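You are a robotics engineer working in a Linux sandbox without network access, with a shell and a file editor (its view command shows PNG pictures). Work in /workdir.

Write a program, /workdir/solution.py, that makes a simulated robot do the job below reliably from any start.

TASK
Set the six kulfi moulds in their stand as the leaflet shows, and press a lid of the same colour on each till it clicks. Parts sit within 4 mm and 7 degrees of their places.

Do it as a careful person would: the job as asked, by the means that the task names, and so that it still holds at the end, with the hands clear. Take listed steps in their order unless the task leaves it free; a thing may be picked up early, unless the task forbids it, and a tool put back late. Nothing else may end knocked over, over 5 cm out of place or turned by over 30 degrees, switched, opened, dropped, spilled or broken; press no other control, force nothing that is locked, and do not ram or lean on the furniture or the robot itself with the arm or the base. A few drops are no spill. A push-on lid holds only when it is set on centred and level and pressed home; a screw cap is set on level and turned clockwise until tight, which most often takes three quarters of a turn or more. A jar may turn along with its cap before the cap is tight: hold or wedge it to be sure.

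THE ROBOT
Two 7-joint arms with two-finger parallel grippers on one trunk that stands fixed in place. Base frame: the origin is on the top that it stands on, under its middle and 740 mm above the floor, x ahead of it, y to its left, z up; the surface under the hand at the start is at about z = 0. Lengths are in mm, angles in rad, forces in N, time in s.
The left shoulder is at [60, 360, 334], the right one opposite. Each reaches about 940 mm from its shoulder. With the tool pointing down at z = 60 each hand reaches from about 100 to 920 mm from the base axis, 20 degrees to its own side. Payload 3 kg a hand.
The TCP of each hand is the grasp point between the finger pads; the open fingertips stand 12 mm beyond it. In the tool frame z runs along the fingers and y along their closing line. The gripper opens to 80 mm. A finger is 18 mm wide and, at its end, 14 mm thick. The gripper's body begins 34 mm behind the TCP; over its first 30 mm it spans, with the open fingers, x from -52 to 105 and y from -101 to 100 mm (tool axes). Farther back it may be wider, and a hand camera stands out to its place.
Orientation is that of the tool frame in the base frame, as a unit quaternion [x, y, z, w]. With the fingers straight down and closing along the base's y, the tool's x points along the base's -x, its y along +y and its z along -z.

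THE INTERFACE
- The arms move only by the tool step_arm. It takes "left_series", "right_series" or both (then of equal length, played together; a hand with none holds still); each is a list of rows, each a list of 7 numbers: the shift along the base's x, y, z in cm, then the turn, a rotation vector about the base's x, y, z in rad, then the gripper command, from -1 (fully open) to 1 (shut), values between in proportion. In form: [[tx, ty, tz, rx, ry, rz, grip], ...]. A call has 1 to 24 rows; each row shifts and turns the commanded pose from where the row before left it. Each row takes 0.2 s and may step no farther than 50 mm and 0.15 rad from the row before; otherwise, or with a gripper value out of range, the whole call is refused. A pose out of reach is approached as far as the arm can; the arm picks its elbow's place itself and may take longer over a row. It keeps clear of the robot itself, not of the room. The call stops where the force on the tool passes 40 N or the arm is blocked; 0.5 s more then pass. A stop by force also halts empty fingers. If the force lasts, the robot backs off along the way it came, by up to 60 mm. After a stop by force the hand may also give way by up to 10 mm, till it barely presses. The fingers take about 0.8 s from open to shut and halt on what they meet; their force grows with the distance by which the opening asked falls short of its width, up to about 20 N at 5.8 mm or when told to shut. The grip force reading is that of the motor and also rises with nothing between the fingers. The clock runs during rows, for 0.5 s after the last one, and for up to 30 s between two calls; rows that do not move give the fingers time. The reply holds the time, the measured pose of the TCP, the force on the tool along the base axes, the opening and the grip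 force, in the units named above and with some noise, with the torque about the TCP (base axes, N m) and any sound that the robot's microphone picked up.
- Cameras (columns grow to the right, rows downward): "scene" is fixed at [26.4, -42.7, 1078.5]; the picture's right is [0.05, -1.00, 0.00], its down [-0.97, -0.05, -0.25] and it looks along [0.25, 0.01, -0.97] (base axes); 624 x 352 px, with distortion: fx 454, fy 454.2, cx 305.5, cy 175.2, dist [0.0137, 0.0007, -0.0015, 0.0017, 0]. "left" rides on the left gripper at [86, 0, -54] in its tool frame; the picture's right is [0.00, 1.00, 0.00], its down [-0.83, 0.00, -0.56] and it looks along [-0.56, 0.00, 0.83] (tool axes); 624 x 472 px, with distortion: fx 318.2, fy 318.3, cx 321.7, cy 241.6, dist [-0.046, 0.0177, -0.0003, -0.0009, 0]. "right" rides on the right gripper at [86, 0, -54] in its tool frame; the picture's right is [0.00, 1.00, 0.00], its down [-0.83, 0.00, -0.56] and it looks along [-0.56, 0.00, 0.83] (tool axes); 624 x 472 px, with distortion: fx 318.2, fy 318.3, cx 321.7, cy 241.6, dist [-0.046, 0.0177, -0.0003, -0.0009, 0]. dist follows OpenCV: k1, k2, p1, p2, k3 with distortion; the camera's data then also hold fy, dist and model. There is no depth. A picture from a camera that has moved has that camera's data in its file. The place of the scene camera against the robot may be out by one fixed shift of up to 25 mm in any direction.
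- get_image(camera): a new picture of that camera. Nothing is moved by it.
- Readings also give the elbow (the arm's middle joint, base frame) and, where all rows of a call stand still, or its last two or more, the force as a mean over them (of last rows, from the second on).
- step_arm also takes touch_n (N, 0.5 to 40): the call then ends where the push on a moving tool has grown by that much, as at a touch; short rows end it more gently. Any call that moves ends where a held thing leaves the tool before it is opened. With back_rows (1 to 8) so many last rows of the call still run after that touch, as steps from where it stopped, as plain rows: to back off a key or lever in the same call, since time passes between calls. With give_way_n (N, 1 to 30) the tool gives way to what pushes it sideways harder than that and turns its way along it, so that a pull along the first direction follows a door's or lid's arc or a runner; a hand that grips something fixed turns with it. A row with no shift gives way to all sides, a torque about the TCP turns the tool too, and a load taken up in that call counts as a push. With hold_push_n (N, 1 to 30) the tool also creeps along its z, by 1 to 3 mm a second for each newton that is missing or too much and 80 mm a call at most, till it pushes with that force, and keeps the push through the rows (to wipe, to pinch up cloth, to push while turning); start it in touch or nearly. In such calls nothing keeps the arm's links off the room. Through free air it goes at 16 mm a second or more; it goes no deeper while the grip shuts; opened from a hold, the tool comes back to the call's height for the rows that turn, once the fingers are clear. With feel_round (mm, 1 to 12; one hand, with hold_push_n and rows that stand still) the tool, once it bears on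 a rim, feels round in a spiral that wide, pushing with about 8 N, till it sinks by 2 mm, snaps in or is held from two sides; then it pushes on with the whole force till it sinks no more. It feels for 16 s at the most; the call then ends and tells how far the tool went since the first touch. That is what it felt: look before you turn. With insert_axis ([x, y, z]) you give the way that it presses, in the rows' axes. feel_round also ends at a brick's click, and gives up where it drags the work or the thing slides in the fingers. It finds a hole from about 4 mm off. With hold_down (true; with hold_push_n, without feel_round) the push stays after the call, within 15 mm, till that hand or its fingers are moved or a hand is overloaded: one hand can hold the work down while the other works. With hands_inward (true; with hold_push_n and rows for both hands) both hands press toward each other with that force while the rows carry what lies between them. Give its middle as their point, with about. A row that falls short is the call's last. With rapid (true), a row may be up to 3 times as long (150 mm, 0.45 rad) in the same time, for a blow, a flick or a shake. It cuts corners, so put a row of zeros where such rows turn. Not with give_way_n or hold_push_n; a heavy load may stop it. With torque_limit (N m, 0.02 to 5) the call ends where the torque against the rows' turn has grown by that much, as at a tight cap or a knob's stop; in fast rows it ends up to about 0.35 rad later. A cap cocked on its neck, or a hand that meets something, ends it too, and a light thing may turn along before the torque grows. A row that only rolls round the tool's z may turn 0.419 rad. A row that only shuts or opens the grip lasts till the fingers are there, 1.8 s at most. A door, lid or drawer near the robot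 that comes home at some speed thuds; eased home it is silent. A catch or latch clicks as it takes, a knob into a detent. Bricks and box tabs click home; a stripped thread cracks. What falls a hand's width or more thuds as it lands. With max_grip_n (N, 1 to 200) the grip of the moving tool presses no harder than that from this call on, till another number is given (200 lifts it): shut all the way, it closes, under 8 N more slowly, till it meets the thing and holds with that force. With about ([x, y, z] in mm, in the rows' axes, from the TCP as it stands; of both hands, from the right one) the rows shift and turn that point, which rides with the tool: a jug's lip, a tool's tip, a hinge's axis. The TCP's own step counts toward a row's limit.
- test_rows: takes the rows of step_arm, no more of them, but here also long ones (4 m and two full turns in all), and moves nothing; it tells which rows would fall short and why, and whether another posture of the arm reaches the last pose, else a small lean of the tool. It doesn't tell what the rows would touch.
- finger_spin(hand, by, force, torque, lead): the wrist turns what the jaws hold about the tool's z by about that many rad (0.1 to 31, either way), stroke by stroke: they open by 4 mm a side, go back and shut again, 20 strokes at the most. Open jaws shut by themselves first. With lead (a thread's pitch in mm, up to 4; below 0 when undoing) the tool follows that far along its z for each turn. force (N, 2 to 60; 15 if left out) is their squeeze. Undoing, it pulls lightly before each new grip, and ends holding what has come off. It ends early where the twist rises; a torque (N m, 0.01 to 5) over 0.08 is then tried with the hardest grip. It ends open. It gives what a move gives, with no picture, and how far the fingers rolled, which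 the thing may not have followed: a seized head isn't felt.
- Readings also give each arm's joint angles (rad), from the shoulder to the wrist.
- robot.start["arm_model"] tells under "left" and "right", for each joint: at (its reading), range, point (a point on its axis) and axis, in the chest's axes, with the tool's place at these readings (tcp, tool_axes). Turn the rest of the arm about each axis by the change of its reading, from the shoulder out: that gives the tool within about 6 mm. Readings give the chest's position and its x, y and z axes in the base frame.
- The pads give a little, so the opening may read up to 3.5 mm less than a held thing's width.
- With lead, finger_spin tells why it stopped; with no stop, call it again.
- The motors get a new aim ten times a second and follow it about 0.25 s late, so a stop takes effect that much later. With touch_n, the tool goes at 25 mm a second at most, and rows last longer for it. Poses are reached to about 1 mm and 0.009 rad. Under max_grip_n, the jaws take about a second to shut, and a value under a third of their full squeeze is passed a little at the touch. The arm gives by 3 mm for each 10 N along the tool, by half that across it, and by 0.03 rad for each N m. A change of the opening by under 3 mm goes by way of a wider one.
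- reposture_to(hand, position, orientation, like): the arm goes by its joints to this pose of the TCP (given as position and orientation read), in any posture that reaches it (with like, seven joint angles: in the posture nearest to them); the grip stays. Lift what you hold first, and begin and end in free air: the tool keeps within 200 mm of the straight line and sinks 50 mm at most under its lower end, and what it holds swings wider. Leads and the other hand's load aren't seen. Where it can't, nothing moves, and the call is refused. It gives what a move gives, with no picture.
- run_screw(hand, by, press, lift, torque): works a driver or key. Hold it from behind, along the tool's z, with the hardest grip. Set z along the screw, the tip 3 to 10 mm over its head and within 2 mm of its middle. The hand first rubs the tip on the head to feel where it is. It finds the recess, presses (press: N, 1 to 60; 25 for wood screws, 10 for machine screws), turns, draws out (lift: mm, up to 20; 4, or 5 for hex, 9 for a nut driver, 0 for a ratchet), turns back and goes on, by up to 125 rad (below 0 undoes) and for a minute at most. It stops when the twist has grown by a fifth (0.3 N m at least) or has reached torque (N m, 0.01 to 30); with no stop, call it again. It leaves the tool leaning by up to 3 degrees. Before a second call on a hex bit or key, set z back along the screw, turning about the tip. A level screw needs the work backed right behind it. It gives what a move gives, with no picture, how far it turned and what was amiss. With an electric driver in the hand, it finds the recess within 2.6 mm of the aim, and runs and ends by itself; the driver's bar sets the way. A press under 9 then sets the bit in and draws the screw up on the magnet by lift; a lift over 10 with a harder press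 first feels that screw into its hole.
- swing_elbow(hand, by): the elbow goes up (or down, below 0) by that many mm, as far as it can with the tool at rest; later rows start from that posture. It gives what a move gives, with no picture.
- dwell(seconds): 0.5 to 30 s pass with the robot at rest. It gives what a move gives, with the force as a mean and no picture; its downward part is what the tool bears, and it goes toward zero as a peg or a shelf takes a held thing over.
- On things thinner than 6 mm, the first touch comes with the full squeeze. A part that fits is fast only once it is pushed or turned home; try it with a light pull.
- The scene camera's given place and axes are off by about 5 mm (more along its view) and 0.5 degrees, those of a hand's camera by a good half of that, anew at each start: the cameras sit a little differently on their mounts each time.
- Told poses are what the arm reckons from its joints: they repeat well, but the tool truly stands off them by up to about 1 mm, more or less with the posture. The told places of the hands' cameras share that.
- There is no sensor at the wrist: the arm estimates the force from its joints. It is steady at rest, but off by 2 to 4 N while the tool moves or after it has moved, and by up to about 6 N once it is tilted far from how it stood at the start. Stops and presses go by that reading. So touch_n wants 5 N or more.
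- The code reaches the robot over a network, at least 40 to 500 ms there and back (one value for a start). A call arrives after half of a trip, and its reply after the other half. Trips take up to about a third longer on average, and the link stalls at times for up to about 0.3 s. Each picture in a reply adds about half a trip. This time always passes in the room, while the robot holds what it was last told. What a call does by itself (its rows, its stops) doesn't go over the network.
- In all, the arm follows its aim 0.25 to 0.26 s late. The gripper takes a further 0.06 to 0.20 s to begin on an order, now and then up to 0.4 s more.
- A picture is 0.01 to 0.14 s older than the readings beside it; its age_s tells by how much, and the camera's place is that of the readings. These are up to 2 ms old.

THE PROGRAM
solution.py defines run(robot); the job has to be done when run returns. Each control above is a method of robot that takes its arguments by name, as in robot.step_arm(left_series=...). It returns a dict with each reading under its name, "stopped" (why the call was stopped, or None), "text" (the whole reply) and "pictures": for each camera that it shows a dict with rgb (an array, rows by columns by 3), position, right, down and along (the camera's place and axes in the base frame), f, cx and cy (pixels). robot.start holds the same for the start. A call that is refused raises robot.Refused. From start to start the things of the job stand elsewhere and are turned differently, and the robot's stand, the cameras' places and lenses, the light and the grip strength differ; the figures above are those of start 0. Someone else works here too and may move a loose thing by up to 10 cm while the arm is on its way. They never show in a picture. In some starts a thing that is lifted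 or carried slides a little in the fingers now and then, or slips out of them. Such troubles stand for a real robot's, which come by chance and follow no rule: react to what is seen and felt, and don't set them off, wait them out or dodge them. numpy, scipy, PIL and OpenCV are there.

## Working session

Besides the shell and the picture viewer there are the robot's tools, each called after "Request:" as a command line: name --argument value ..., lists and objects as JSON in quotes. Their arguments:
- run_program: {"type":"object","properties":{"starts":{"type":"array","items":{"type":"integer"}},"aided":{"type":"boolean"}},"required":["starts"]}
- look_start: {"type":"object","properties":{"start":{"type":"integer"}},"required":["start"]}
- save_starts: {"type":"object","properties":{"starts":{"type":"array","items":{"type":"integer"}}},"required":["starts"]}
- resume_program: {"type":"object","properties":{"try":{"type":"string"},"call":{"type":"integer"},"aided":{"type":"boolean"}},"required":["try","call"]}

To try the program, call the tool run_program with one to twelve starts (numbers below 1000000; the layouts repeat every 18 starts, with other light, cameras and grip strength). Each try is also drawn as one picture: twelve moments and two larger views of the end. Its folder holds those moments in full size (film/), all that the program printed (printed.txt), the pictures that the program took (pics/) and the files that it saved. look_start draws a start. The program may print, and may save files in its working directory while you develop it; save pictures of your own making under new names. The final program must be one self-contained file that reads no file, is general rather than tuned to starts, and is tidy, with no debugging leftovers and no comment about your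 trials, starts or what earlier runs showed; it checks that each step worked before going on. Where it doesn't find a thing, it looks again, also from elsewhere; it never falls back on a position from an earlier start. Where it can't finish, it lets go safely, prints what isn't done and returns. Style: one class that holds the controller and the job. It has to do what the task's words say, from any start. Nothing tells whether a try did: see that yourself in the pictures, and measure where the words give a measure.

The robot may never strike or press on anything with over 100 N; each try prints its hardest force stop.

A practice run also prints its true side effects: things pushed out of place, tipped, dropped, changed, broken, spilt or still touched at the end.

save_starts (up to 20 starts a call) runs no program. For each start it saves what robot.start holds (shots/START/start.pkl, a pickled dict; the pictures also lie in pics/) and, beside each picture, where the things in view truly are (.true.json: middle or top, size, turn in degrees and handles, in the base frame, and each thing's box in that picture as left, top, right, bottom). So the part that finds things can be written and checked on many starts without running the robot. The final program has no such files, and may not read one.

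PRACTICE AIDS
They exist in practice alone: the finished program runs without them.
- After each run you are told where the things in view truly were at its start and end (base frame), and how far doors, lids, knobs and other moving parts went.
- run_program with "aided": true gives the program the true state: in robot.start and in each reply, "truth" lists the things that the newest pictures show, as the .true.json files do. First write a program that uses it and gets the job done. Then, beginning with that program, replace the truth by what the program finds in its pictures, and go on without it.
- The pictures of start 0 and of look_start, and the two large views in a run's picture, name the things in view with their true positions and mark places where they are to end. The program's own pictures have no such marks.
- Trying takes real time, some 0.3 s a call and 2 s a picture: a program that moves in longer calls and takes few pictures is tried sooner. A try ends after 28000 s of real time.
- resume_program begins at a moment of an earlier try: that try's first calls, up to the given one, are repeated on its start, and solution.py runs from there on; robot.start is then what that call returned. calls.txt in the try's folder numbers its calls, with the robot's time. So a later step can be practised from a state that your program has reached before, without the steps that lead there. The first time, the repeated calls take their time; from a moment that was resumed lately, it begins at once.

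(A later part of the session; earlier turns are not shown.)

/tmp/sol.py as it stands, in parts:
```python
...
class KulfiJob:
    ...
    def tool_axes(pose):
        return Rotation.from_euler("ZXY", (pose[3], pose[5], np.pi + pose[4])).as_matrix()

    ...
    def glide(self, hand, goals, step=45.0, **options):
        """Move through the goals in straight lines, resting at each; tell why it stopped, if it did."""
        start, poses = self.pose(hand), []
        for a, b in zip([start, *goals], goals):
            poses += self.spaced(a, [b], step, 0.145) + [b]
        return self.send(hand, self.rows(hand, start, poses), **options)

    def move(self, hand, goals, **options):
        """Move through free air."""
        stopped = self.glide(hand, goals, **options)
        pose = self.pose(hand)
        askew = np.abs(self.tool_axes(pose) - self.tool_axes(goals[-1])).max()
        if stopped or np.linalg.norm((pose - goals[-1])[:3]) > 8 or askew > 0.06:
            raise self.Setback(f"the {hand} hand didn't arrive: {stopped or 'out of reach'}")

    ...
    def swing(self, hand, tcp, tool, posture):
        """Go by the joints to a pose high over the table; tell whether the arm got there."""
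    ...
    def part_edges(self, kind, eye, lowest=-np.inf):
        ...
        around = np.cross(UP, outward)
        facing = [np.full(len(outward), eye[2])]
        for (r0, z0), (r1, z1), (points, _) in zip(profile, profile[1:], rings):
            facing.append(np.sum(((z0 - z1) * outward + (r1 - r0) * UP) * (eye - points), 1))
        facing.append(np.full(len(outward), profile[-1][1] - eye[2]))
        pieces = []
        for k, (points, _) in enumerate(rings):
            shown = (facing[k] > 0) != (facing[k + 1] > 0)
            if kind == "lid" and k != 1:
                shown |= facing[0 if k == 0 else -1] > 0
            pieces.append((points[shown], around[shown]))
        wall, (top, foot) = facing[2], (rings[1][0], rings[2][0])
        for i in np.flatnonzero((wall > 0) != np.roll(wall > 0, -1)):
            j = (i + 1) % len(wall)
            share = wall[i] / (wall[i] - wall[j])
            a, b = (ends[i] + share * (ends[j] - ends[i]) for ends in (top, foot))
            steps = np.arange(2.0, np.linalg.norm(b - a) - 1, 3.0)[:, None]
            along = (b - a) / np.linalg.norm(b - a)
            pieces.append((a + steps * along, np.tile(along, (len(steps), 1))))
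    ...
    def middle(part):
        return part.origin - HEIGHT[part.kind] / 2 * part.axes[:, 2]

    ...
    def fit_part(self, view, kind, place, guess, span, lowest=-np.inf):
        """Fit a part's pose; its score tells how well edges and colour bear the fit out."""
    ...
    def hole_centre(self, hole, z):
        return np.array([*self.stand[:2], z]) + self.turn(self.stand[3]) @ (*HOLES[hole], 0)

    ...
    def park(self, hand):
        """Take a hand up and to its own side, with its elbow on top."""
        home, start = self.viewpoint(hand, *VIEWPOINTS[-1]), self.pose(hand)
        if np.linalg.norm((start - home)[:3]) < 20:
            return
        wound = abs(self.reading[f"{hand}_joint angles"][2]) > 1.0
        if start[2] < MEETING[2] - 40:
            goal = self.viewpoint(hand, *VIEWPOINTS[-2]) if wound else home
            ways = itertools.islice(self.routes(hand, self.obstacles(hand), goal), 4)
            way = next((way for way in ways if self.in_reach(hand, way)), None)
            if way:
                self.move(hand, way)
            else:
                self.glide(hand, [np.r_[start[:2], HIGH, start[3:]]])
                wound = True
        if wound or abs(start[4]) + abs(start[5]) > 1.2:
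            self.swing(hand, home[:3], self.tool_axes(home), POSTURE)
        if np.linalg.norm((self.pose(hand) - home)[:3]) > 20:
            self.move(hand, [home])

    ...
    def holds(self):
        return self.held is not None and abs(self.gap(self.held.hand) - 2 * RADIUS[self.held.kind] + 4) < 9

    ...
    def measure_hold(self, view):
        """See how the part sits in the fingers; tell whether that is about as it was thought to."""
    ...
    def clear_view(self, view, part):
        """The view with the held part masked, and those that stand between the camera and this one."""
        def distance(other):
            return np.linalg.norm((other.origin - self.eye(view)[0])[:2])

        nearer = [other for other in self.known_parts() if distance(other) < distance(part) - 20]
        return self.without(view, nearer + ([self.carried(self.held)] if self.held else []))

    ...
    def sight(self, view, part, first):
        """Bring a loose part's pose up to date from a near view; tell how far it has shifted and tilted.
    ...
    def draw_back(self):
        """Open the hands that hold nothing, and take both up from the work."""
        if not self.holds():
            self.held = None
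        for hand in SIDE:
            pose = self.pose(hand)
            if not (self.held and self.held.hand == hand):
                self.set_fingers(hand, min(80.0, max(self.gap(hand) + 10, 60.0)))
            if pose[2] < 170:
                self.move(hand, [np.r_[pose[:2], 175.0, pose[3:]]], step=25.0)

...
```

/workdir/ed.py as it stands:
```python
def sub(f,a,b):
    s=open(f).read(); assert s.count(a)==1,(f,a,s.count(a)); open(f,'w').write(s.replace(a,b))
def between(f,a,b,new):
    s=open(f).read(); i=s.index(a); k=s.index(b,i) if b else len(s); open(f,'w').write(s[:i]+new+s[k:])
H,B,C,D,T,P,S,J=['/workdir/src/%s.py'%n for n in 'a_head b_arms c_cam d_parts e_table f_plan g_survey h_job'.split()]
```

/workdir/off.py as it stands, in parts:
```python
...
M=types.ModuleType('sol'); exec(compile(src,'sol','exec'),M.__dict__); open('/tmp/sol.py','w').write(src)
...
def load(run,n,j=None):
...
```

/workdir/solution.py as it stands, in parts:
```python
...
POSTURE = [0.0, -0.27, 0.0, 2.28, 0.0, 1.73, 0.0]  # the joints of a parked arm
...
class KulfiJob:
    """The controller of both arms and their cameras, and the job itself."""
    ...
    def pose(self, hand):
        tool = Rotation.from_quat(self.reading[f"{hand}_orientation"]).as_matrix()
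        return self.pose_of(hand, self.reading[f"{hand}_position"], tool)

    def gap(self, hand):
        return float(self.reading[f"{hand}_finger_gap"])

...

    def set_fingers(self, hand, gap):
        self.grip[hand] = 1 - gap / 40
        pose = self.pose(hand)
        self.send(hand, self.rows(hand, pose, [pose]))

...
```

Request:
resume_program --try "017_start54" --call 262

```text
start 54: the program ran to its end; ended at 450 s after 12 calls; force stops 0; side effects: kulfi lid is still touched; picture: runs/021_start54/film.png
truly, at the start (base frame, mm): kulfi stand middle [319.0, 1.0, 23.0], turned 47.0 degrees; yellow kulfi mould middle [319.0, 275.0, 43.0], turned 90.0 degrees; green kulfi mould middle [342.0, 342.0, 43.0], turned 140.0 degrees; pink kulfi mould middle [319.0, 196.0, 43.0], turned 90.0 degrees; pink kulfi mould middle [401.0, 275.0, 43.0], turned 90.0 degrees; green kulfi mould middle [221.0, 291.0, 39.0], turned 15.0 degrees; yellow kulfi mould middle [502.0, 395.0, 39.0], turned 105.0 degrees; yellow mould lid middle [571.0, -349.0, 8.0], turned -152.0 degrees; green mould lid middle [534.0, -271.0, 8.0], turned -93.0 degrees; pink mould lid middle [241.0, -303.0, 8.0], turned -11.0 degrees; pink mould lid middle [364.0, -434.0, 8.0], turned 90.0 degrees; green mould lid middle [365.0, -253.0, 12.0], turned -84.0 degrees; yellow mould lid middle [211.0, -183.0, 8.0], turned -158.0 degrees; kulfi leaflet middle [615.0, -3.0, 133.0], turned -102.0 degrees; small black tray middle [360.0, 275.0, 7.0], turned -90.0 degrees; stone mortar middle [700.0, -440.0, 45.0], turned -90.0 degrees
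truly, at the end (base frame, mm): kulfi stand middle [319.0, 1.0, 23.0], turned 47.0 degrees; yellow kulfi mould middle [394.0, 28.0, 46.0], turned -115.0 degrees; green kulfi mould middle [293.0, 27.0, 46.0], turned 174.0 degrees; pink kulfi mould middle [296.0, -76.0, 46.0], turned 108.0 degrees; pink kulfi mould middle [342.0, 78.0, 46.0], turned 15.0 degrees; green kulfi mould middle [346.0, -22.0, 46.0], turned 85.0 degrees; yellow kulfi mould middle [243.0, -26.0, 46.0], turned 101.0 degrees; yellow mould lid middle [243.0, -26.0, 82.0], turned -141.0 degrees; green mould lid middle [293.0, 27.0, 82.0], turned -174.0 degrees; pink mould lid middle [296.0, -76.0, 82.0], turned 89.0 degrees; pink mould lid middle [389.0, -101.0, 201.0], turned -88.0 degrees; green mould lid middle [346.0, -22.0, 82.0], turned -15.0 degrees; yellow mould lid middle [394.0, 28.0, 82.0], turned 161.0 degrees; kulfi leaflet middle [615.0, -3.0, 133.0], turned -102.0 degrees; small grey tray middle [360.0, -275.0, 7.0], turned -90.0 degrees; red checked cloth middle [302.0, 570.0, 24.0], its own corners [[383.0, 573.0, 1.0], [331.0, 473.0, 1.0], [215.0, 457.0, 18.0], [347.0, 616.0, 1.0]], 21% lying open
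   now [378.6  -64.   124.5    1.99  -0.45  -0.01] [-0.045, 0.553, 0.592, 2.084, -2.859, -0.574, 1.382] [286.1, -324.1, 567.2] 443.4 
   now [ 391.8  -101.8   124.4     1.61   -0.44   -0.  ] [-0.11, 0.412, 0.489, 2.267, -2.571, -0.435, 1.353] [255.9, -342.9, 594.0] 444.8 
refused it found no way there; nothing moved
   now [ 391.9  -101.6   165.3     1.61   -0.44   -0.  ] [-0.079, 0.307, 0.463, 2.262, -2.566, -0.532, 1.4] [228.2, -335.8, 613.2] 445.8 
refused it found no way there; nothing moved
   now [ 390.5  -102.1   202.4     1.61   -0.44   -0.  ] [-0.459, 0.316, 0.935, 2.218, -2.859, -0.574, 1.731] [219.0, -365.0, 619.2] 447.4 
refused it found no way there; nothing moved
   now [ 390.5  -102.1   202.5     1.61   -0.44   -0.  ] [-0.459, 0.314, 0.935, 2.218, -2.857, -0.574, 1.731] [219.0, -365.0, 619.2] 448.2 
refused it found no way there; nothing moved
   now [ 390.8  -101.5   206.7     1.61   -0.44   -0.01] [-0.471, 0.298, 0.946, 2.224, -2.843, -0.576, 1.721] [214.0, -364.1, 622.1] 449.1 
refused it found no way there; nothing moved
   now [ 389.5  -101.7   209.6     1.6    -0.45   -0.01] [-0.517, 0.3, 0.991, 2.229, -2.845, -0.574, 1.73] [213.2, -366.8, 623.0] 449.9 
refused it found no way there; nothing moved
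```

```bash
cd /workdir && cat > t57.py <<'EOF'
import pickle,numpy as np,glob
from scipy.spatial.transform import Rotation
np.set_printoptions(precision=2,suppress=True,linewidth=200)
s=pickle.load(open('shots/0/start.pkl','rb'))
print([k for k in s if 'chest' in k])
def fk(hand,joints):
    model=s['arm_model'][hand]
    tcp,tool=np.array(model['tcp']),np.array(model['tool_axes']).T
    for k in reversed(range(7)):
        turn=Rotation.from_rotvec((joints[k]-model['at'][k])*np.array(model['axis'][k])).as_matrix()
        tcp,tool=model['point'][k]+turn@(tcp-model['point'][k]),turn@tool
    return tcp+s['chest position'],tool
P=np.array([0,-.27,0,2.28,0,1.73,0])
if __name__=='__main__':
  for h,q in [('right',[-0.045, 0.553, 0.592, 2.084, -2.859, -0.574, 1.382]),('right',[-0.517, 0.3, 0.991, 2.229, -2.845, -0.574, 1.73]),('right',[0.607, 0.314, -0.414, 2.515, 2.498, -0.534, -0.775]),('right',[-1.216, 0.063, 1.194, 2.709, -1.511, 0.295, 2.018])]:
    q=np.array(q); print(h,q)
    legs=[np.r_[P[:4],q[4:]],np.r_[P[:5],min(q[5],0),P[6]],P]
    for a,b in zip([q]+legs,legs):
        print('  ',' '.join(str(fk(h,a+(b-a)*t)[0].round().astype(int))+'%.1f'%fk(h,a+(b-a)*t)[1][2,2] for t in np.linspace(0,1,6)))
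    print('  direct',' '.join(str(fk(h,q+(P-q)*t)[0].round().astype(int)) for t in np.linspace(0,1,6)))
EOF
python t57.py
```

```text
['chest position', 'chest axes']
right [-0.04  0.55  0.59  2.08 -2.86 -0.57  1.38]
   [378 -63 124]-0.9 [ 418 -114  155]-0.9 [ 450 -165  197]-1.0 [ 471 -214  247]-0.9 [ 480 -262  302]-0.9 [ 476 -308  356]-0.8
   [ 476 -308  356]-0.8 [ 500 -220  408]-0.7 [ 541 -176  494]-0.4 [ 585 -191  588]-0.2 [ 619 -259  660]0.1 [ 631 -360  687]0.1
   [ 631 -360  687]0.1 [ 662 -360  589]-0.3 [ 646 -360  487]-0.7 [ 587 -360  404]-0.9 [ 497 -360  355]-1.0 [ 394 -360  351]-0.8
  direct [378 -63 124] [523 -37 171] [ 650 -145  246] [ 649 -312  304] [ 531 -402  322] [ 394 -360  351]
right [-0.52  0.3   0.99  2.23 -2.85 -0.57  1.73]
   [ 390 -102  210]-0.9 [ 417 -145  212]-0.9 [ 441 -188  233]-0.9 [ 461 -229  267]-0.9 [ 473 -268  311]-0.9 [ 476 -306  357]-0.8
   [ 476 -306  357]-0.8 [ 501 -218  409]-0.7 [ 541 -176  495]-0.4 [ 585 -191  589]-0.2 [ 619 -260  660]0.1 [ 631 -360  687]0.1
   [ 631 -360  687]0.1 [ 662 -360  589]-0.3 [ 646 -360  487]-0.7 [ 587 -360  404]-0.9 [ 497 -360  355]-1.0 [ 394 -360  351]-0.8
  direct [ 390 -102  210] [523 -76 240] [ 638 -178  295] [ 633 -333  333] [ 520 -410  334] [ 394 -360  351]
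right [ 0.61  0.31 -0.41  2.52  2.5  -0.53 -0.78]
   [ 364 -434  120]-0.9 [ 402 -427  150]-0.9 [ 438 -428  193]-0.9 [ 467 -437  248]-0.9 [ 488 -452  312]-0.8 [ 497 -469  384]-0.7
   [ 497 -469  384]-0.7 [ 527 -525  447]-0.6 [ 564 -541  527]-0.3 [ 600 -512  604]-0.1 [ 626 -447  659]0.0 [ 636 -360  679]0.1
   [ 636 -360  679]0.1 [ 663 -360  582]-0.4 [ 644 -360  482]-0.7 [ 584 -360  401]-1.0 [ 495 -360  354]-1.0 [ 394 -360  351]-0.8
  direct [ 364 -434  120] [ 519 -395  139] [ 596 -307  205] [ 570 -242  268] [ 486 -260  303] [ 394 -360  351]
right [-1.22  0.06  1.19  2.71 -1.51  0.29  2.02]
   [ 470 -333  126]-0.9 [ 517 -345  165]-0.8 [ 564 -349  223]-0.8 [ 602 -345  299]-0.7 [ 629 -339  386]-0.5 [ 641 -336  478]-0.4
   [ 641 -336  478]-0.4 [ 644 -325  489]-0.5 [ 650 -321  507]-0.5 [ 655 -324  527]-0.5 [ 660 -338  547]-0.5 [ 663 -360  564]-0.4
   [ 663 -360  564]-0.4 [ 647 -360  488]-0.7 [ 606 -360  422]-0.9 [ 545 -360  374]-1.0 [ 471 -360  349]-1.0 [ 394 -360  351]-0.8
  direct [ 470 -333  126] [ 501 -406  159] [ 498 -452  207] [ 470 -458  254] [ 432 -423  298] [ 394 -360  351]
```

```bash
cd /workdir && python - <<'EOF'
from ed import *
s=open(B).read()
if 'def tool_at' not in s:
    sub(B,'''    def set_fingers(self, hand, gap):''','''    def tool_at(self, hand, joints):
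        """The TCP and the tool's axes at these joint angles."""
        model = self.robot.start["arm_model"][hand]
        tcp, tool = np.array(model["tcp"]), np.array(model["tool_axes"]).T
        for k, point in reversed(list(enumerate(model["point"]))):
            turn = Rotation.from_rotvec((joints[k] - model["at"][k]) * np.array(model["axis"][k])).as_matrix()
            tcp, tool = point + turn @ (tcp - point), turn @ tool
        return tcp + self.reading["chest position"], tool

    def set_fingers(self, hand, gap):''')
EOF
cat src/*.py > solution.py && python - <<'EOF' >> solution.py
import pickle
s=pickle.load(open('/workdir/shots/0/start.pkl','rb'))
print("ARM =", repr(s['arm_model']))
EOF
cat >> solution.py <<'EOF'
np.set_printoptions(precision=2, suppress=True, linewidth=200)
def run(robot):
    print('arm_model' in robot.start, 'chest position' in robot.start)
    robot.start['arm_model'] = ARM
    j = KulfiJob.__new__(KulfiJob); j.robot = robot; j.reading = robot.start; j.grip = {'left': -1., 'right': 1.}; j.heard = []
    h = 'right'
    def show(): print('   now', j.pose(h), j.reading[h + '_joint angles'], j.reading[h + '_elbow'], j.reading['time_s'], j.gap(h), j.reading['stopped'] or '')
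    show()
    q = np.array(j.reading[h + '_joint angles']); P = np.array(POSTURE)
    q[4:6] *= 0.95
    legs = [np.r_[P[:4], q[4:]], np.r_[P[:5], min(q[5], 0), P[6]], P]
    for a, b in zip([q] + legs, legs):
        for t in (1/3, 2/3, 1):
            g = a + (b - a) * t
            tcp, tool = j.tool_at(h, g)
            try:
                j.reading = robot.reposture_to(hand=h, position=tcp.tolist(), orientation=Rotation.from_matrix(tool).as_quat().tolist(), like=g.tolist())
                print('ok', g); show()
            except robot.Refused as e: print('refused', g, tcp, e)
EOF
```

```text
(no output)
```

Request:
resume_program --try "017_start54" --call 262

```text
start 54: the program ran to its end; ended at 459 s after 9 calls; force stops 0; side effects: kulfi lid is still touched; picture: runs/022_start54/film.png
truly, at the start (base frame, mm): kulfi stand middle [319.0, 1.0, 23.0], turned 47.0 degrees; yellow kulfi mould middle [319.0, 275.0, 43.0], turned 90.0 degrees; green kulfi mould middle [342.0, 342.0, 43.0], turned 140.0 degrees; pink kulfi mould middle [319.0, 196.0, 43.0], turned 90.0 degrees; pink kulfi mould middle [401.0, 275.0, 43.0], turned 90.0 degrees; green kulfi mould middle [221.0, 291.0, 39.0], turned 15.0 degrees; yellow kulfi mould middle [502.0, 395.0, 39.0], turned 105.0 degrees; yellow mould lid middle [571.0, -349.0, 8.0], turned -152.0 degrees; green mould lid middle [534.0, -271.0, 8.0], turned -93.0 degrees; pink mould lid middle [241.0, -303.0, 8.0], turned -11.0 degrees; pink mould lid middle [364.0, -434.0, 8.0], turned 90.0 degrees; green mould lid middle [365.0, -253.0, 12.0], turned -84.0 degrees; yellow mould lid middle [211.0, -183.0, 8.0], turned -158.0 degrees; kulfi leaflet middle [615.0, -3.0, 133.0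], turned -102.0 degrees; small black tray middle [360.0, 275.0, 7.0], turned -90.0 degrees; stone mortar middle [700.0, -440.0, 45.0], turned -90.0 degrees
truly, at the end (base frame, mm): kulfi stand middle [319.0, 1.0, 23.0], turned 47.0 degrees; yellow kulfi mould middle [394.0, 28.0, 46.0], turned -115.0 degrees; green kulfi mould middle [293.0, 27.0, 46.0], turned 174.0 degrees; pink kulfi mould middle [296.0, -76.0, 46.0], turned 108.0 degrees; pink kulfi mould middle [342.0, 78.0, 46.0], turned 15.0 degrees; green kulfi mould middle [346.0, -22.0, 46.0], turned 85.0 degrees; yellow kulfi mould middle [243.0, -26.0, 46.0], turned 101.0 degrees; yellow mould lid middle [243.0, -26.0, 82.0], turned -141.0 degrees; green mould lid middle [293.0, 27.0, 82.0], turned -174.0 degrees; pink mould lid middle [296.0, -76.0, 82.0], turned 89.0 degrees; pink mould lid middle [386.0, -360.0, 346.0], turned 179.0 degrees; green mould lid middle [346.0, -22.0, 82.0], turned -15.0 degrees; yellow mould lid middle [394.0, 28.0, 82.0], turned 161.0 degrees; small grey tray middle [360.0, -275.0, 7.0], turned -90.0 degrees; red checked cloth middle [302.0, 570.0, 24.0], its own corners [[383.0, 573.0, 1.0], [331.0, 473.0, 1.0], [215.0, 457.0, 18.0], [347.0, 616.0, 1.0]], 21% lying open; yellow dishcloth middle [490.0, 556.0, 18.0], its own corners [[447.0, 566.0, 6.0], [490.0, 481.0, 1.0], [544.0, 589.0, 6.0], [499.0, 669.0, 2.0]], 25% lying open
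True True
   now [378.6  -64.   124.5    1.99  -0.45  -0.01] [-0.045, 0.553, 0.592, 2.084, -2.859, -0.574, 1.382] [286.1, -324.1, 567.2] 443.4 50.6 
ok [-0.03  0.28  0.39  2.15 -2.72 -0.55  1.38]
   now [ 444.9  -122.3   188.5     1.72   -0.36   -0.16] [0.009, 0.274, 0.347, 2.154, -2.684, -0.55, 1.353] [220.0, -330.9, 616.9] 444.6 50.6 
ok [-0.01  0.    0.2   2.21 -2.72 -0.55  1.38]
   now [ 483.3  -205.4   271.8     1.56   -0.29   -0.37] [-0.054, 0.005, 0.239, 2.213, -2.723, -0.546, 1.389] [143.0, -345.0, 650.0] 446.0 50.6 
ok [ 0.   -0.27  0.    2.28 -2.72 -0.55  1.38]
   now [ 486.3  -284.6   365.7     1.36   -0.34   -0.58] [-0.003, -0.267, 0.003, 2.278, -2.714, -0.548, 1.382] [56.0, -360.2, 661.0] 447.2 50.6 
ok [ 0.   -0.27  0.    2.28 -1.81 -0.55  0.92]
   now [ 538.8  -182.8   476.9     0.93   -0.98   -0.52] [-0.007, -0.267, 0.007, 2.272, -1.826, -0.548, 0.939] [55.9, -358.9, 660.9] 449.2 50.6 
ok [ 0.   -0.27  0.    2.28 -0.91 -0.55  0.46]
   now [ 604.6  -217.2   617.6     0.45   -1.5    -0.33] [-0.01, -0.269, 0.007, 2.281, -0.901, -0.553, 0.457] [55.9, -358.9, 660.9] 451.2 50.6 
ok [ 0.   -0.27  0.    2.28  0.   -0.55  0.  ]
   now [ 634.3  -360.5   681.6    -0.     -1.67   -0.  ] [-0.021, -0.272, 0.016, 2.279, -0.005, -0.538, 0.009] [54.0, -359.1, 660.8] 453.2 50.6 
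ok [ 0.   -0.27  0.    2.28  0.    0.21  0.  ]
   now [ 655.6  -360.3   516.4    -0.     -0.92    0.  ] [-0.003, -0.271, 0.003, 2.281, -0.005, 0.211, 0.007] [55.0, -359.8, 660.8] 455.0 50.6 
ok [ 0.   -0.27  0.    2.28  0.    0.97  0.  ]
   now [ 557.6  -360.    380.8    -0.     -0.16    0.  ] [-0.002, -0.272, 0.0, 2.285, 0.0, 0.967, 0.002] [55.0, -359.8, 660.8] 456.8 50.6 
ok [ 0.   -0.27  0.    2.28  0.    1.73  0.  ]
   now [ 393.8 -360.5  351.2   -0.     0.6   -0. ] [-0.002, -0.271, 0.0, 2.281, 0.0, 1.73, 0.002] [55.0, -359.8, 660.8] 458.6 50.6
```

```bash
cd /workdir && python - <<'EOF'
from ed import *
sub(B,'''    def set_fingers(self, hand, gap):''','''    def unwind(self, hand):
        """Go to the parked posture in short legs: first with the shoulder and elbow, which lifts the hand."""
        joints = np.multiply(self.reading[f"{hand}_joint angles"], (1, 1, 1, 1, 0.95, 0.95, 1))
        stages = [joints, [*POSTURE[:4], *joints[4:]], [*POSTURE[:5], min(joints[5], 0.0), POSTURE[6]], POSTURE]
        for a, b in zip(stages, stages[1:]):
            for posture in np.linspace(a, b, 4)[1:]:
                self.swing(hand, *self.tool_at(hand, posture), posture.tolist())

    def set_fingers(self, hand, gap):''')
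sub(P,'''        if wound or abs(start[4]) + abs(start[5]) > 1.2:
            self.swing(hand, home[:3], self.tool_axes(home), POSTURE)
''','''        if wound or abs(start[4]) + abs(start[5]) > 1.2:
            if not self.swing(hand, home[:3], self.tool_axes(home), POSTURE):
                self.unwind(hand)
''')
sub(P,'''        wound = abs(self.reading[f"{hand}_joint angles"][2]) > 1.0
''','''        joints = self.reading[f"{hand}_joint angles"]
        wound = abs(joints[2]) > 1.0 or abs(joints[4]) > 2.0
''')
sub(J,"self.move(hand, [np.r_[pose[:2], 175.0, pose[3:]]], step=25.0)","self.glide(hand, [np.r_[pose[:2], 175.0, pose[3:]]], step=25.0)")
EOF
rm -rf src_v2 && cp -r src src_v2 && python - <<'EOF'
from ed import *
sub(C,'''            if kind == "lid" and k != 1:
                shown |= facing[0 if k == 0 else -1] > 0
''','''            if kind == "lid" and k != 1:
                shown |= (facing[0 if k == 0 else -1] > 0) & (facing[2] > 0)
''')
EOF
cat > t58.py <<'EOF'
# replay recorded lid fits (hold, seated, sight) with the old and the new edge model
import off,types,glob,re,os,copy,pickle,numpy as np
from multiprocessing import Pool
old=types.ModuleType('old'); exec(''.join(open(f).read() for f in sorted(glob.glob('src_v2/*.py'))),old.__dict__)
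def work(a):
    run,n,what,c=a
    j,v=off.load(run,n)
    k=old.KulfiJob.__new__(old.KulfiJob); k.__dict__=j.__dict__
    out=[]
    if what=='hold':
        if not j.held or j.held.kind!='lid' or not j.holds(): return None
        h0=j.held.hold.copy()
        for o in (k,j):
            j.held.hold=h0.copy(); j.held.misses=0
            try: o.measure_hold(v); out.append(j.held.hold.copy())
            except Exception: out.append(np.full(5,np.nan))
        return a,h0,out
    if what=='seated':
        hole=int(np.argmin([np.linalg.norm((j.hole_centre(h,0)-c)[:2]) for h in range(6)]))
        centre=j.hole_centre(hole,90.5); vv=j.clear_view(v,off.M.Record(origin=centre))
        for o in (k,j):
            s=o.fit_part(vv,'lid',o.upright_place,centre,(3,3,3),46+4-85); out.append(np.r_[s.origin,s.score])
        return a,np.r_[j.seated[hole,'mould'].origin[:2],90.5],out
    if not j.parts: return None
    p=min(j.parts,key=lambda p:np.linalg.norm(j.middle(p)-c))
    first=j.pose(v.hand)[2]>p.origin[2]+45
    o0,a0=p.origin.copy(),p.axes.copy()
    for o in (k,j):
        p.origin,p.axes=o0.copy(),a0.copy()
        try: o.sight(v,p,first); out.append(np.r_[p.origin,p.axes[:,2]])
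        except Exception as e: out.append(np.full(6,np.nan))
    return a,np.r_[o0,a0[:,2]],out
if __name__=='__main__':
    jobs=[]
    for r in sorted(glob.glob('runs/01[24567]_*')):
        L=open(r+'/log.txt').read().split('\n'); b_=os.path.basename(r); drop=r[5:8] in('012','014')
        for a,b in zip(L,L[1:]):
            m=re.search(r'look (\d+)',a)
            if m: last=int(m.group(1)); new=True
            m=re.search(r'fetchsight lid \w+ \[([^]]*)\]',b)
            if m and new: new=False; jobs.append((b_,last,'sight',np.array(m.group(1).split(),float)[:3]))
            m=re.search(r'sight_seated lid \w+ \[([^]]*)\]',b)
            if m and not drop: jobs.append((b_,last,'seated',np.array(m.group(1).split(),float)[:3]))
            if ' hold [' in b and not drop: jobs.append((b_,last,'hold',None))
    print(len(jobs))
    with Pool(2) as p: R=[r for r in p.map(work,jobs) if r]
    pickle.dump(R,open('/tmp/cmp.pkl','wb'))
EOF
cat > t59.py <<'EOF'
import pickle,numpy as np
np.set_printoptions(precision=2,suppress=True,linewidth=200)
R=pickle.load(open('/tmp/cmp.pkl','rb'))
for what in('hold','seated','sight'):
    r=[x for x in R if x[0][2]==what]; print(what,len(r))
    for m in(0,1):
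        n=len(r[0][1]); d=np.array([x[2][m][:n]-x[1] for x in r])
        print('  ',m,'fails',np.isnan(d[:,0]).sum(),'mean',np.nanmedian(d,0),'p95',np.nanpercentile(np.abs(d),95,axis=0),'max',np.nanmax(np.abs(d),0), *(['score',np.percentile([x[2][m][3] for x in r],[0,5,50])] if what=='seated' else []))
    d=np.array([x[2][1]-x[2][0] for x in r]); print('   new-old',np.nanmedian(d,0),np.nanpercentile(np.abs(d),95,axis=0))
    for x in r:
        a,b=x[2]
        if np.isnan(a[0])!=np.isnan(b[0]) or np.abs(a-b)[:3].max()>(1.2 if what!='seated' else 2.5) or what!='seated' and np.abs(a-b)[3:].max()>.04: print('     ',x[0][:2],x[1],a,b)
EOF
timeout 570 python t58.py && python t59.py
```

```text
1082
hold 293
   0 fails 1 mean [-0.05  0.    0.05 -0.   -0.  ] p95 [0.54 0.36 0.65 0.01 0.  ] max [3.37 0.96 4.57 0.24 0.01]
   1 fails 1 mean [-0.06  0.    0.04 -0.   -0.  ] p95 [0.53 0.33 0.59 0.01 0.  ] max [2.89 0.47 4.56 0.14 0.01]
   new-old [ 0.   -0.   -0.01 -0.   -0.  ] [0.07 0.03 0.18 0.   0.  ]
      ('015_start9', 165) [-4.92 -0.   -5.06  0.34  0.  ] [-1.54  0.96 -1.49  0.1   0.  ] [-7.81  0.05 -4.2   0.49  0.  ]
      ('017_start55', 61) [0.5  0.   0.5  0.35 0.  ] [ 0.81  0.35 -0.28  0.33  0.01] [ 0.26  0.29 -1.32  0.39  0.01]
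seated 143
   0 fails 0 mean [0.03 0.05 0.45] p95 [0.73 0.9  0.9 ] max [1.89 2.28 5.74] score [0.48 0.54 0.81]
   1 fails 0 mean [0.05 0.05 0.25] p95 [0.75 0.88 0.89] max [1.59 1.94 3.74] score [0.56 0.73 0.87]
   new-old [ 0.02  0.02 -0.11  0.05] [0.08 0.07 0.39 0.3 ]
sight 450
   0 fails 10 mean [0.26 0.14 0.   0.   0.   0.  ] p95 [1.96 2.2  0.9  0.   0.   0.  ] max [ 4.57 10.36  7.37  0.12  0.41  0.09]
   1 fails 10 mean [0.23 0.12 0.   0.   0.   0.  ] p95 [1.81 2.22 1.2  0.   0.   0.  ] max [5.57 9.29 7.95 0.3  0.43 0.1 ]
   new-old [-0.02 -0.    0.    0.    0.    0.  ] [0.39 0.17 0.43 0.   0.   0.  ]
      ('012_start6', 104) [ 403.77 -250.7    16.5     0.      0.      1.  ] [ 403.58 -241.79   20.74   -0.03    0.39    0.92] [ 403.06 -248.23   16.5     0.      0.      1.  ]
      ('012_start6', 114) [ 403.51 -250.15   16.5     0.      0.      1.  ] [ 405.35 -242.4    21.62   -0.04    0.41    0.91] [ 404.73 -243.77   23.77   -0.01    0.41    0.91]
      ('012_start6', 124) [ 403.5  -252.04   16.5     0.      0.      1.  ] [ 403.42 -241.68   20.86   -0.03    0.39    0.92] [ 402.58 -242.75   22.16    0.06    0.43    0.9 ]
      ('012_start6', 145) [ 403.2  -248.09   16.5     0.      0.      1.  ] [ 403.29 -249.77   19.58    0.      0.      1.  ] [ 403.02 -249.59   20.91    0.      0.      1.  ]
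      ('014_start0', 99) [ 241.86 -302.99   16.5     0.      0.      1.  ] [ 241.53 -303.58   16.5     0.      0.      1.  ] [ 240.41 -303.54   14.99   -0.1     0.02    0.99]
      ('014_start14', 91) [ 402.75 -293.24   20.5     0.      0.      1.  ] [ 403.08 -292.94   20.5     0.      0.      1.  ] [ 402.06 -292.29   18.75   -0.1     0.08    0.99]
      ('014_start14', 103) [ 230.39 -322.68   16.5     0.      0.      1.  ] [ 230.25 -322.33   16.5     0.      0.      1.  ] [ 229.92 -322.45   15.84   -0.05   -0.03    1.  ]
      ('014_start14', 160) [ 355.58 -181.09   16.5     0.      0.      1.  ] [ 356.98 -174.26   16.5     0.      0.      1.  ] [ 357.71 -179.15   21.43    0.08   -0.23    0.97]
      ('015_start9', 139) [298.02 -64.99  20.5    0.     0.     1.  ] [296.57 -57.8   20.5    0.     0.     1.  ] [298.29 -66.3   28.45   0.01  -0.23   0.97]
      ('015_start9', 140) [296.57 -57.8   20.5    0.     0.     1.  ] [298.67 -54.49  20.5    0.     0.     1.  ] [297.44 -64.15  23.77  -0.06  -0.37   0.93]
      ('015_start9', 150) [296.63 -68.63  20.5    0.     0.     1.  ] [298.73 -59.47  20.5    0.     0.     1.  ] [297.97 -64.1   23.21   0.08  -0.35   0.93]
      ('015_start9', 161) [298.39 -64.5   20.5    0.     0.     1.  ] [297.13 -62.71  20.57  -0.01  -0.22   0.97] [298.31 -66.47  28.37  -0.01  -0.25   0.97]
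      ('015_start9', 162) [297.13 -62.71  20.57  -0.01  -0.22   0.97] [295.33 -61.39  26.73  -0.13  -0.09   0.99] [296.28 -63.44  21.66   0.03  -0.43   0.9 ]
      ('015_start9', 163) [296.05 -63.76  22.76  -0.01  -0.43   0.9 ] [299.09 -60.79  27.02   0.02  -0.05   1.  ] [296.95 -61.34  21.12  -0.14  -0.36   0.92]
      ('015_start9', 164) [299.21 -63.22  19.74   0.16  -0.62   0.77] [300.78 -64.5   21.02   0.08  -0.57   0.82] [nan nan nan nan nan nan]
      ('016_start30', 54) [ 242.56 -359.11   16.5     0.      0.      1.  ] [ 243.38 -358.33   16.5     0.      0.      1.  ] [ 242.44 -358.5    15.02   -0.09   -0.02    1.  ]
      ('016_start30', 94) [ 241.47 -358.88   16.5     0.      0.      1.  ] [ 243.04 -358.23   16.5     0.      0.      1.  ] [ 242.72 -358.3    15.4    -0.07   -0.02    1.  ]
      ('016_start41', 65) [ 213.78 -516.27   17.81    0.16   -0.38    0.91] [nan nan nan nan nan nan] [ 213.17 -512.26   15.69    0.02    0.02    1.  ]
      ('016_start41', 74) [ 213.46 -511.5    16.5     0.      0.      1.  ] [ 213.37 -511.44   21.61    0.      0.      1.  ] [ 212.27 -512.21   16.5     0.      0.      1.  ]
      ('016_start41', 75) [ 207.95 -512.71   17.24   -0.39   -0.01    0.92] [ 212.52 -512.77   17.32   -0.28   -0.07    0.96] [ 213.52 -511.81   14.77   -0.09    0.09    0.99]
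      ('017_start46', 67) [ 360.65 -339.57   20.5     0.      0.      1.  ] [ 360.5  -340.05   20.5     0.      0.      1.  ] [ 359.28 -339.4    19.22   -0.11    0.06    0.99]
      ('017_start53', 44) [ 403.62 -239.09   20.5     0.      0.      1.  ] [ 403.59 -240.08   20.5     0.      0.      1.  ] [ 402.81 -239.51   18.41   -0.09    0.09    0.99]
      ('017_start53', 72) [ 331.39 -419.88   20.5     0.      0.      1.  ] [ 331.57 -420.16   20.5     0.      0.      1.  ] [ 331.46 -421.13   19.18   -0.02   -0.08    1.  ]
```

```bash
cd /workdir && ls && wc -l src/*.py && cat build.sh && cat src/a_head.py src/b_arms.py
```

```text
__pycache__
base.py
build.sh
debug_tail.py
diag.py
diag2.py
diag3.py
drop_tail.py
ed.py
err0.pkl
exp_tail.py
geo.py
lay.py
mont.py
nr.py
off.py
pics
runs
shots
solution.py
src
src_v1
src_v2
start0
surv.py
t1.py
t10.py
t11.py
t12.py
t13.py
t14.py
t15.py
t2.py
t20.py
t21.py
t22.py
t23.py
t24.py
t3.py
t30.py
t31.py
t32.py
t33.py
t34.py
t35.py
t36.py
t37.py
t38.py
t4.py
t40.py
t41.py
t42.py
t43.py
t44.py
t45.py
t46.py
t47.py
t48.py
t5.py
t50.py
t51.py
t52.py
t53.py
t54.py
t55.py
t56.py
t57.py
t58.py
t59.py
t6.py
t7.py
t8.py
t9.py
v
   88 src/a_head.py
  121 src/b_arms.py
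  306 src/c_cam.py
  153 src/d_parts.py
   72 src/e_table.py
  164 src/f_plan.py
  105 src/g_survey.py
  414 src/h_job.py
 1423 total
#!/bin/sh
cd /workdir; cat src/*.py > solution.py
[ "$1" = final ] || cat debug_tail.py >> solution.py
[ "$1" = drop ] && cat drop_tail.py >> solution.py
python -m py_compile solution.py && wc -l solution.py
"""Set six kulfi moulds in their stand as the leaflet shows, and press their lids on.

The hand cameras survey the table and read the leaflet. Each part is then fetched, measured in
the fingers, set in its place by sight and touch, and looked at once more.

Lengths are in mm. A tool pose is (x, y, z, yaw, pitch, roll); at no pitch and roll the fingers
point down, and a positive pitch raises the camera's side.
"""
import itertools
from collections import Counter
from contextlib import suppress
from types import SimpleNamespace as Record

import cv2
import numpy as np
from scipy import ndimage
from scipy.optimize import least_squares
from scipy.spatial import KDTree
from scipy.spatial.transform import Rotation

UP = np.array([0.0, 0.0, 1.0])
RISE = np.array([0.0, 0.0, 1.0, 0.0, 0.0, 0.0])

# The set. A part's origin is the middle of its top, and its z runs up its axis.
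COLOURS = {"yellow": (33, 62, 0.36), "green": (70, 165, 0.14), "pink": (305, 357, 0.16)}  # hues, least saturation
PROFILE = {"mould": ((21.5, 0.0), (22.6, -1.0), (16.2, -78.0)),
           "lid": ((24.0, 0.0), (25.5, -1.7), (25.5, -16.5))}
MOUTH, FILLING = (20.6, 0.0), (20.5, -2.9)  # inside a mould
HEIGHT = {"mould": 78.0, "lid": 16.5}
RADIUS = {"mould": 22.5, "lid": 25.5}
SEATED = {"mould": 85.0, "lid": 90.5}
ATTITUDES = {"mould": ((0.0, 1), (0.4, 8), (0.9, 16), (1.49, 24)),  # tilts, and in how many directions
             "lid": ((0.0, 1), (0.4, 6), (0.9, 10), (1.57, 16))}
STAND_HALF, STAND_TOP, PLATE, HOLE_RADIUS = (112.0, 74.0), 46.0, 2.0, 20.7
HOLES = [(u, v) for v in (36.0, -36.0) for u in (72.0, 0.0, -72.0)]
PLACES = [f"{row} {column}" for row in ("back", "front") for column in ("right", "middle", "left")]

# What else is on the table.
TRAY_HALF, TRAY_FLOOR, TRAY_RIM = (125.0, 90.0), 4.0, 13.0
LEAFLET_HALF, LEAFLET_HEIGHT, LEAFLET_DEPTH, LEAFLET_LEAN = 210.0, 265.0, 193.0, 0.53
DISCS = [(0.0, y, z) for z in (86.5, 42.0) for y in (-171.7, -127.0, -82.3)]  # the leaflet's picture of HOLES
TABLE = (100.0, 740.0, -700.0, 700.0)
SPACE = np.moveaxis(np.mgrid[100:820:10.0, -760:760:10.0, 0:140:15.0], 0, -1)  # where other things may stand

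# The robot.
SIDE = {"left": 1.0, "right": -1.0}
OTHER = {"left": "right", "right": "left"}
SHOULDER, UPPER_ARM, FOREARM = np.array([60.0, 360.0, 334.0]), 326.6, 392.8
HAND_BOXES = [((-34, -103, -100), (34, 103, -33)), ((30, -22, -100), (108, 22, -46)),
              ((-52, -60, -100), (-30, 60, -42)), ((-70, -70, -270), (50, 70, -100))]
HIGH = 350.0
POSTURE = [0.0, -0.27, 0.0, 2.28, 0.0, 1.73, 0.0]  # the joints of a parked arm
MEETING = (400.0, 0.0, 320.0)  # where one hand passes a part to the other
MEETING_POSTURE = {"left": [0.6, -0.25, -0.55, 2.7, 1.55, 1.35, 1.45],
                   "right": [0.6, -0.25, -0.55, 2.7, 1.55, 1.35, -0.15]}
PITCHES = (0.0, 0.2, -0.2, 0.35, -0.45, 0.5, 0.65, -0.7, 0.8, 1.0, 1.15)  # of the tool against a part's axis
CROSS_PITCHES = (1.3, 1.5, 1.75, -1.0, -1.25, -1.5, -1.75)  # these only serve to move a part that lies on its side
RESTS = {"mould": (0.0, 0.2, 1.49), "lid": (0.0, 0.25, 0.5, 0.8, 1.1)}  # tilts at which a part may be let go
VIEWPOINTS = [(480, 330, 0.25), (450, 60, 0.15), (400, 140, 0.6), (390, 420, 0.6)]  # x, y to the side, pitch
GRIP_DEPTH = {"mould": 12.0, "lid": 2.0}
OPENING = {"mould": 64.0, "lid": 68.0}
HOVER = {"mould": 165.0, "lid": 120.0}
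MISSES, TRIES = 2, 7  # with one hold on a part, and at one step


class KulfiJob:
    """The controller of both arms and their cameras, and the job itself."""

    class Setback(Exception):
        """A step did not go as planned."""

    def __init__(self, robot):
        self.robot = robot
        self.reading = robot.start
        self.heard = []
        self.grip = dict.fromkeys(SIDE, -1.0)
        self.mounts = {hand: self.set_up_camera(hand) for hand in SIDE}
        self.stand = None
        self.leaflet = None
        self.trays = []
        self.clutter = np.ones(SPACE.shape[:3], bool)
        self.parts = []
        self.seated = {}
        self.clicked = set()
        self.held = None
        self.failures = []
        self.surveys = 0

    # ------------------------------------------------------------------ arms

    @staticmethod
    def tool_axes(pose):
        return Rotation.from_euler("ZXY", (pose[3], pose[5], np.pi + pose[4])).as_matrix()

    @staticmethod
    def azimuth(hand, point):
        return np.arctan2(point[1] - SIDE[hand] * SHOULDER[1], point[0] - SHOULDER[0])

    def unwound(self, hand, point, yaw):
        """The yaw, give or take whole turns, that lies within the wrist's range at this point."""
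        middle = self.azimuth(hand, point) - SIDE[hand] * np.pi / 4
        return middle + (yaw - middle + np.pi) % (2 * np.pi) - np.pi

    def pose_of(self, hand, tcp, tool):
        yaw, roll, pitch = Rotation.from_matrix(tool).as_euler("ZXY")
        return np.array([*tcp, self.unwound(hand, tcp, yaw), pitch % (2 * np.pi) - np.pi, roll])

    def pose(self, hand):
        tool = Rotation.from_quat(self.reading[f"{hand}_orientation"]).as_matrix()
        return self.pose_of(hand, self.reading[f"{hand}_position"], tool)

    def gap(self, hand):
        return float(self.reading[f"{hand}_finger_gap"])

    @staticmethod
    def spaced(start, goals, step, swing):
        """Poses along the straight lines through the goals, no farther apart than step and swing."""
        poses = []
        for goal in goals:
            change = goal - start
            count = int(max(np.linalg.norm(change[:3]) / step, np.abs(change[3:]).sum() / swing)) + 1
            poses += [start + change * k / count for k in range(1, count + 1)]
            start = goal
        return poses

    def rows(self, hand, start, poses):
        rows = []
        for a, b in zip([start, *poses], poses):
            turn = Rotation.from_matrix(self.tool_axes(b) @ self.tool_axes(a).T).as_rotvec()
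            rows.append([float(value) for value in (*(b[:3] - a[:3]) / 10, *turn, self.grip[hand])])
        return rows

    def send(self, hand, rows, **options):
        """Play rows on one arm; tell why it stopped early, if it did."""
        for first in range(0, len(rows), 24):
            self.reading = self.robot.step_arm(**{f"{hand}_series": rows[first:first + 24]}, **options)
            if self.reading.get("heard"):
                self.heard.append(str(self.reading["heard"]))
            if self.reading["stopped"]:
                return self.reading["stopped"]
        return None

    def glide(self, hand, goals, step=45.0, **options):
        """Move through the goals in straight lines, resting at each; tell why it stopped, if it did."""
        start, poses = self.pose(hand), []
        for a, b in zip([start, *goals], goals):
            poses += self.spaced(a, [b], step, 0.145) + [b]
        return self.send(hand, self.rows(hand, start, poses), **options)

    def move(self, hand, goals, **options):
        """Move through free air."""
        stopped = self.glide(hand, goals, **options)
        pose = self.pose(hand)
        askew = np.abs(self.tool_axes(pose) - self.tool_axes(goals[-1])).max()
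        if stopped or np.linalg.norm((pose - goals[-1])[:3]) > 8 or askew > 0.06:
            raise self.Setback(f"the {hand} hand didn't arrive: {stopped or 'out of reach'}")

    def settle(self, hand, goal, tolerance):
        """Move a short way, and correct until the tool stands right over the goal."""
        self.move(hand, [goal], step=15.0)
        for _ in range(5):
            miss = goal - self.pose(hand)
            if np.linalg.norm(miss[:2]) < tolerance:
                break
            self.move(hand, [goal - 0.3 * miss])

    def swing(self, hand, tcp, tool, posture):
        """Go by the joints to a pose high over the table; tell whether the arm got there."""
        try:
            self.reading = self.robot.reposture_to(hand=hand, position=tcp.tolist(), like=posture,
                                                   orientation=Rotation.from_matrix(tool).as_quat().tolist())
        except self.robot.Refused:
            return False
        return np.linalg.norm(self.pose(hand)[:3] - tcp) < 8

    def tool_at(self, hand, joints):
        """The TCP and the tool's axes at these joint angles."""
        model = self.robot.start["arm_model"][hand]
        tcp, tool = np.array(model["tcp"]), np.array(model["tool_axes"]).T
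        for k, point in reversed(list(enumerate(model["point"]))):
            turn = Rotation.from_rotvec((joints[k] - model["at"][k]) * np.array(model["axis"][k])).as_matrix()
            tcp, tool = point + turn @ (tcp - point), turn @ tool
        return tcp + self.reading["chest position"], tool

    def unwind(self, hand):
        """Go to the parked posture in short legs: first with the shoulder and elbow, which lifts the hand."""
        joints = np.multiply(self.reading[f"{hand}_joint angles"], (1, 1, 1, 1, 0.95, 0.95, 1))
        stages = [joints, [*POSTURE[:4], *joints[4:]], [*POSTURE[:5], min(joints[5], 0.0), POSTURE[6]], POSTURE]
        for a, b in zip(stages, stages[1:]):
            for posture in np.linspace(a, b, 4)[1:]:
                self.swing(hand, *self.tool_at(hand, posture), posture.tolist())

    def set_fingers(self, hand, gap):
        self.grip[hand] = 1 - gap / 40
        pose = self.pose(hand)
        self.send(hand, self.rows(hand, pose, [pose]))

    def in_reach(self, hand, goals):
        """Whether the robot says that it can follow this way."""
        start = self.pose(hand)
        poses = self.spaced(start, goals, 120.0, 0.6)
        if len(poses) > 24:
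            return False
        try:
            reply = self.robot.test_rows(**{f"{hand}_series": self.rows(hand, start, poses)})
        except self.robot.Refused:
            return False
        return "fall short" not in reply["text"]
```

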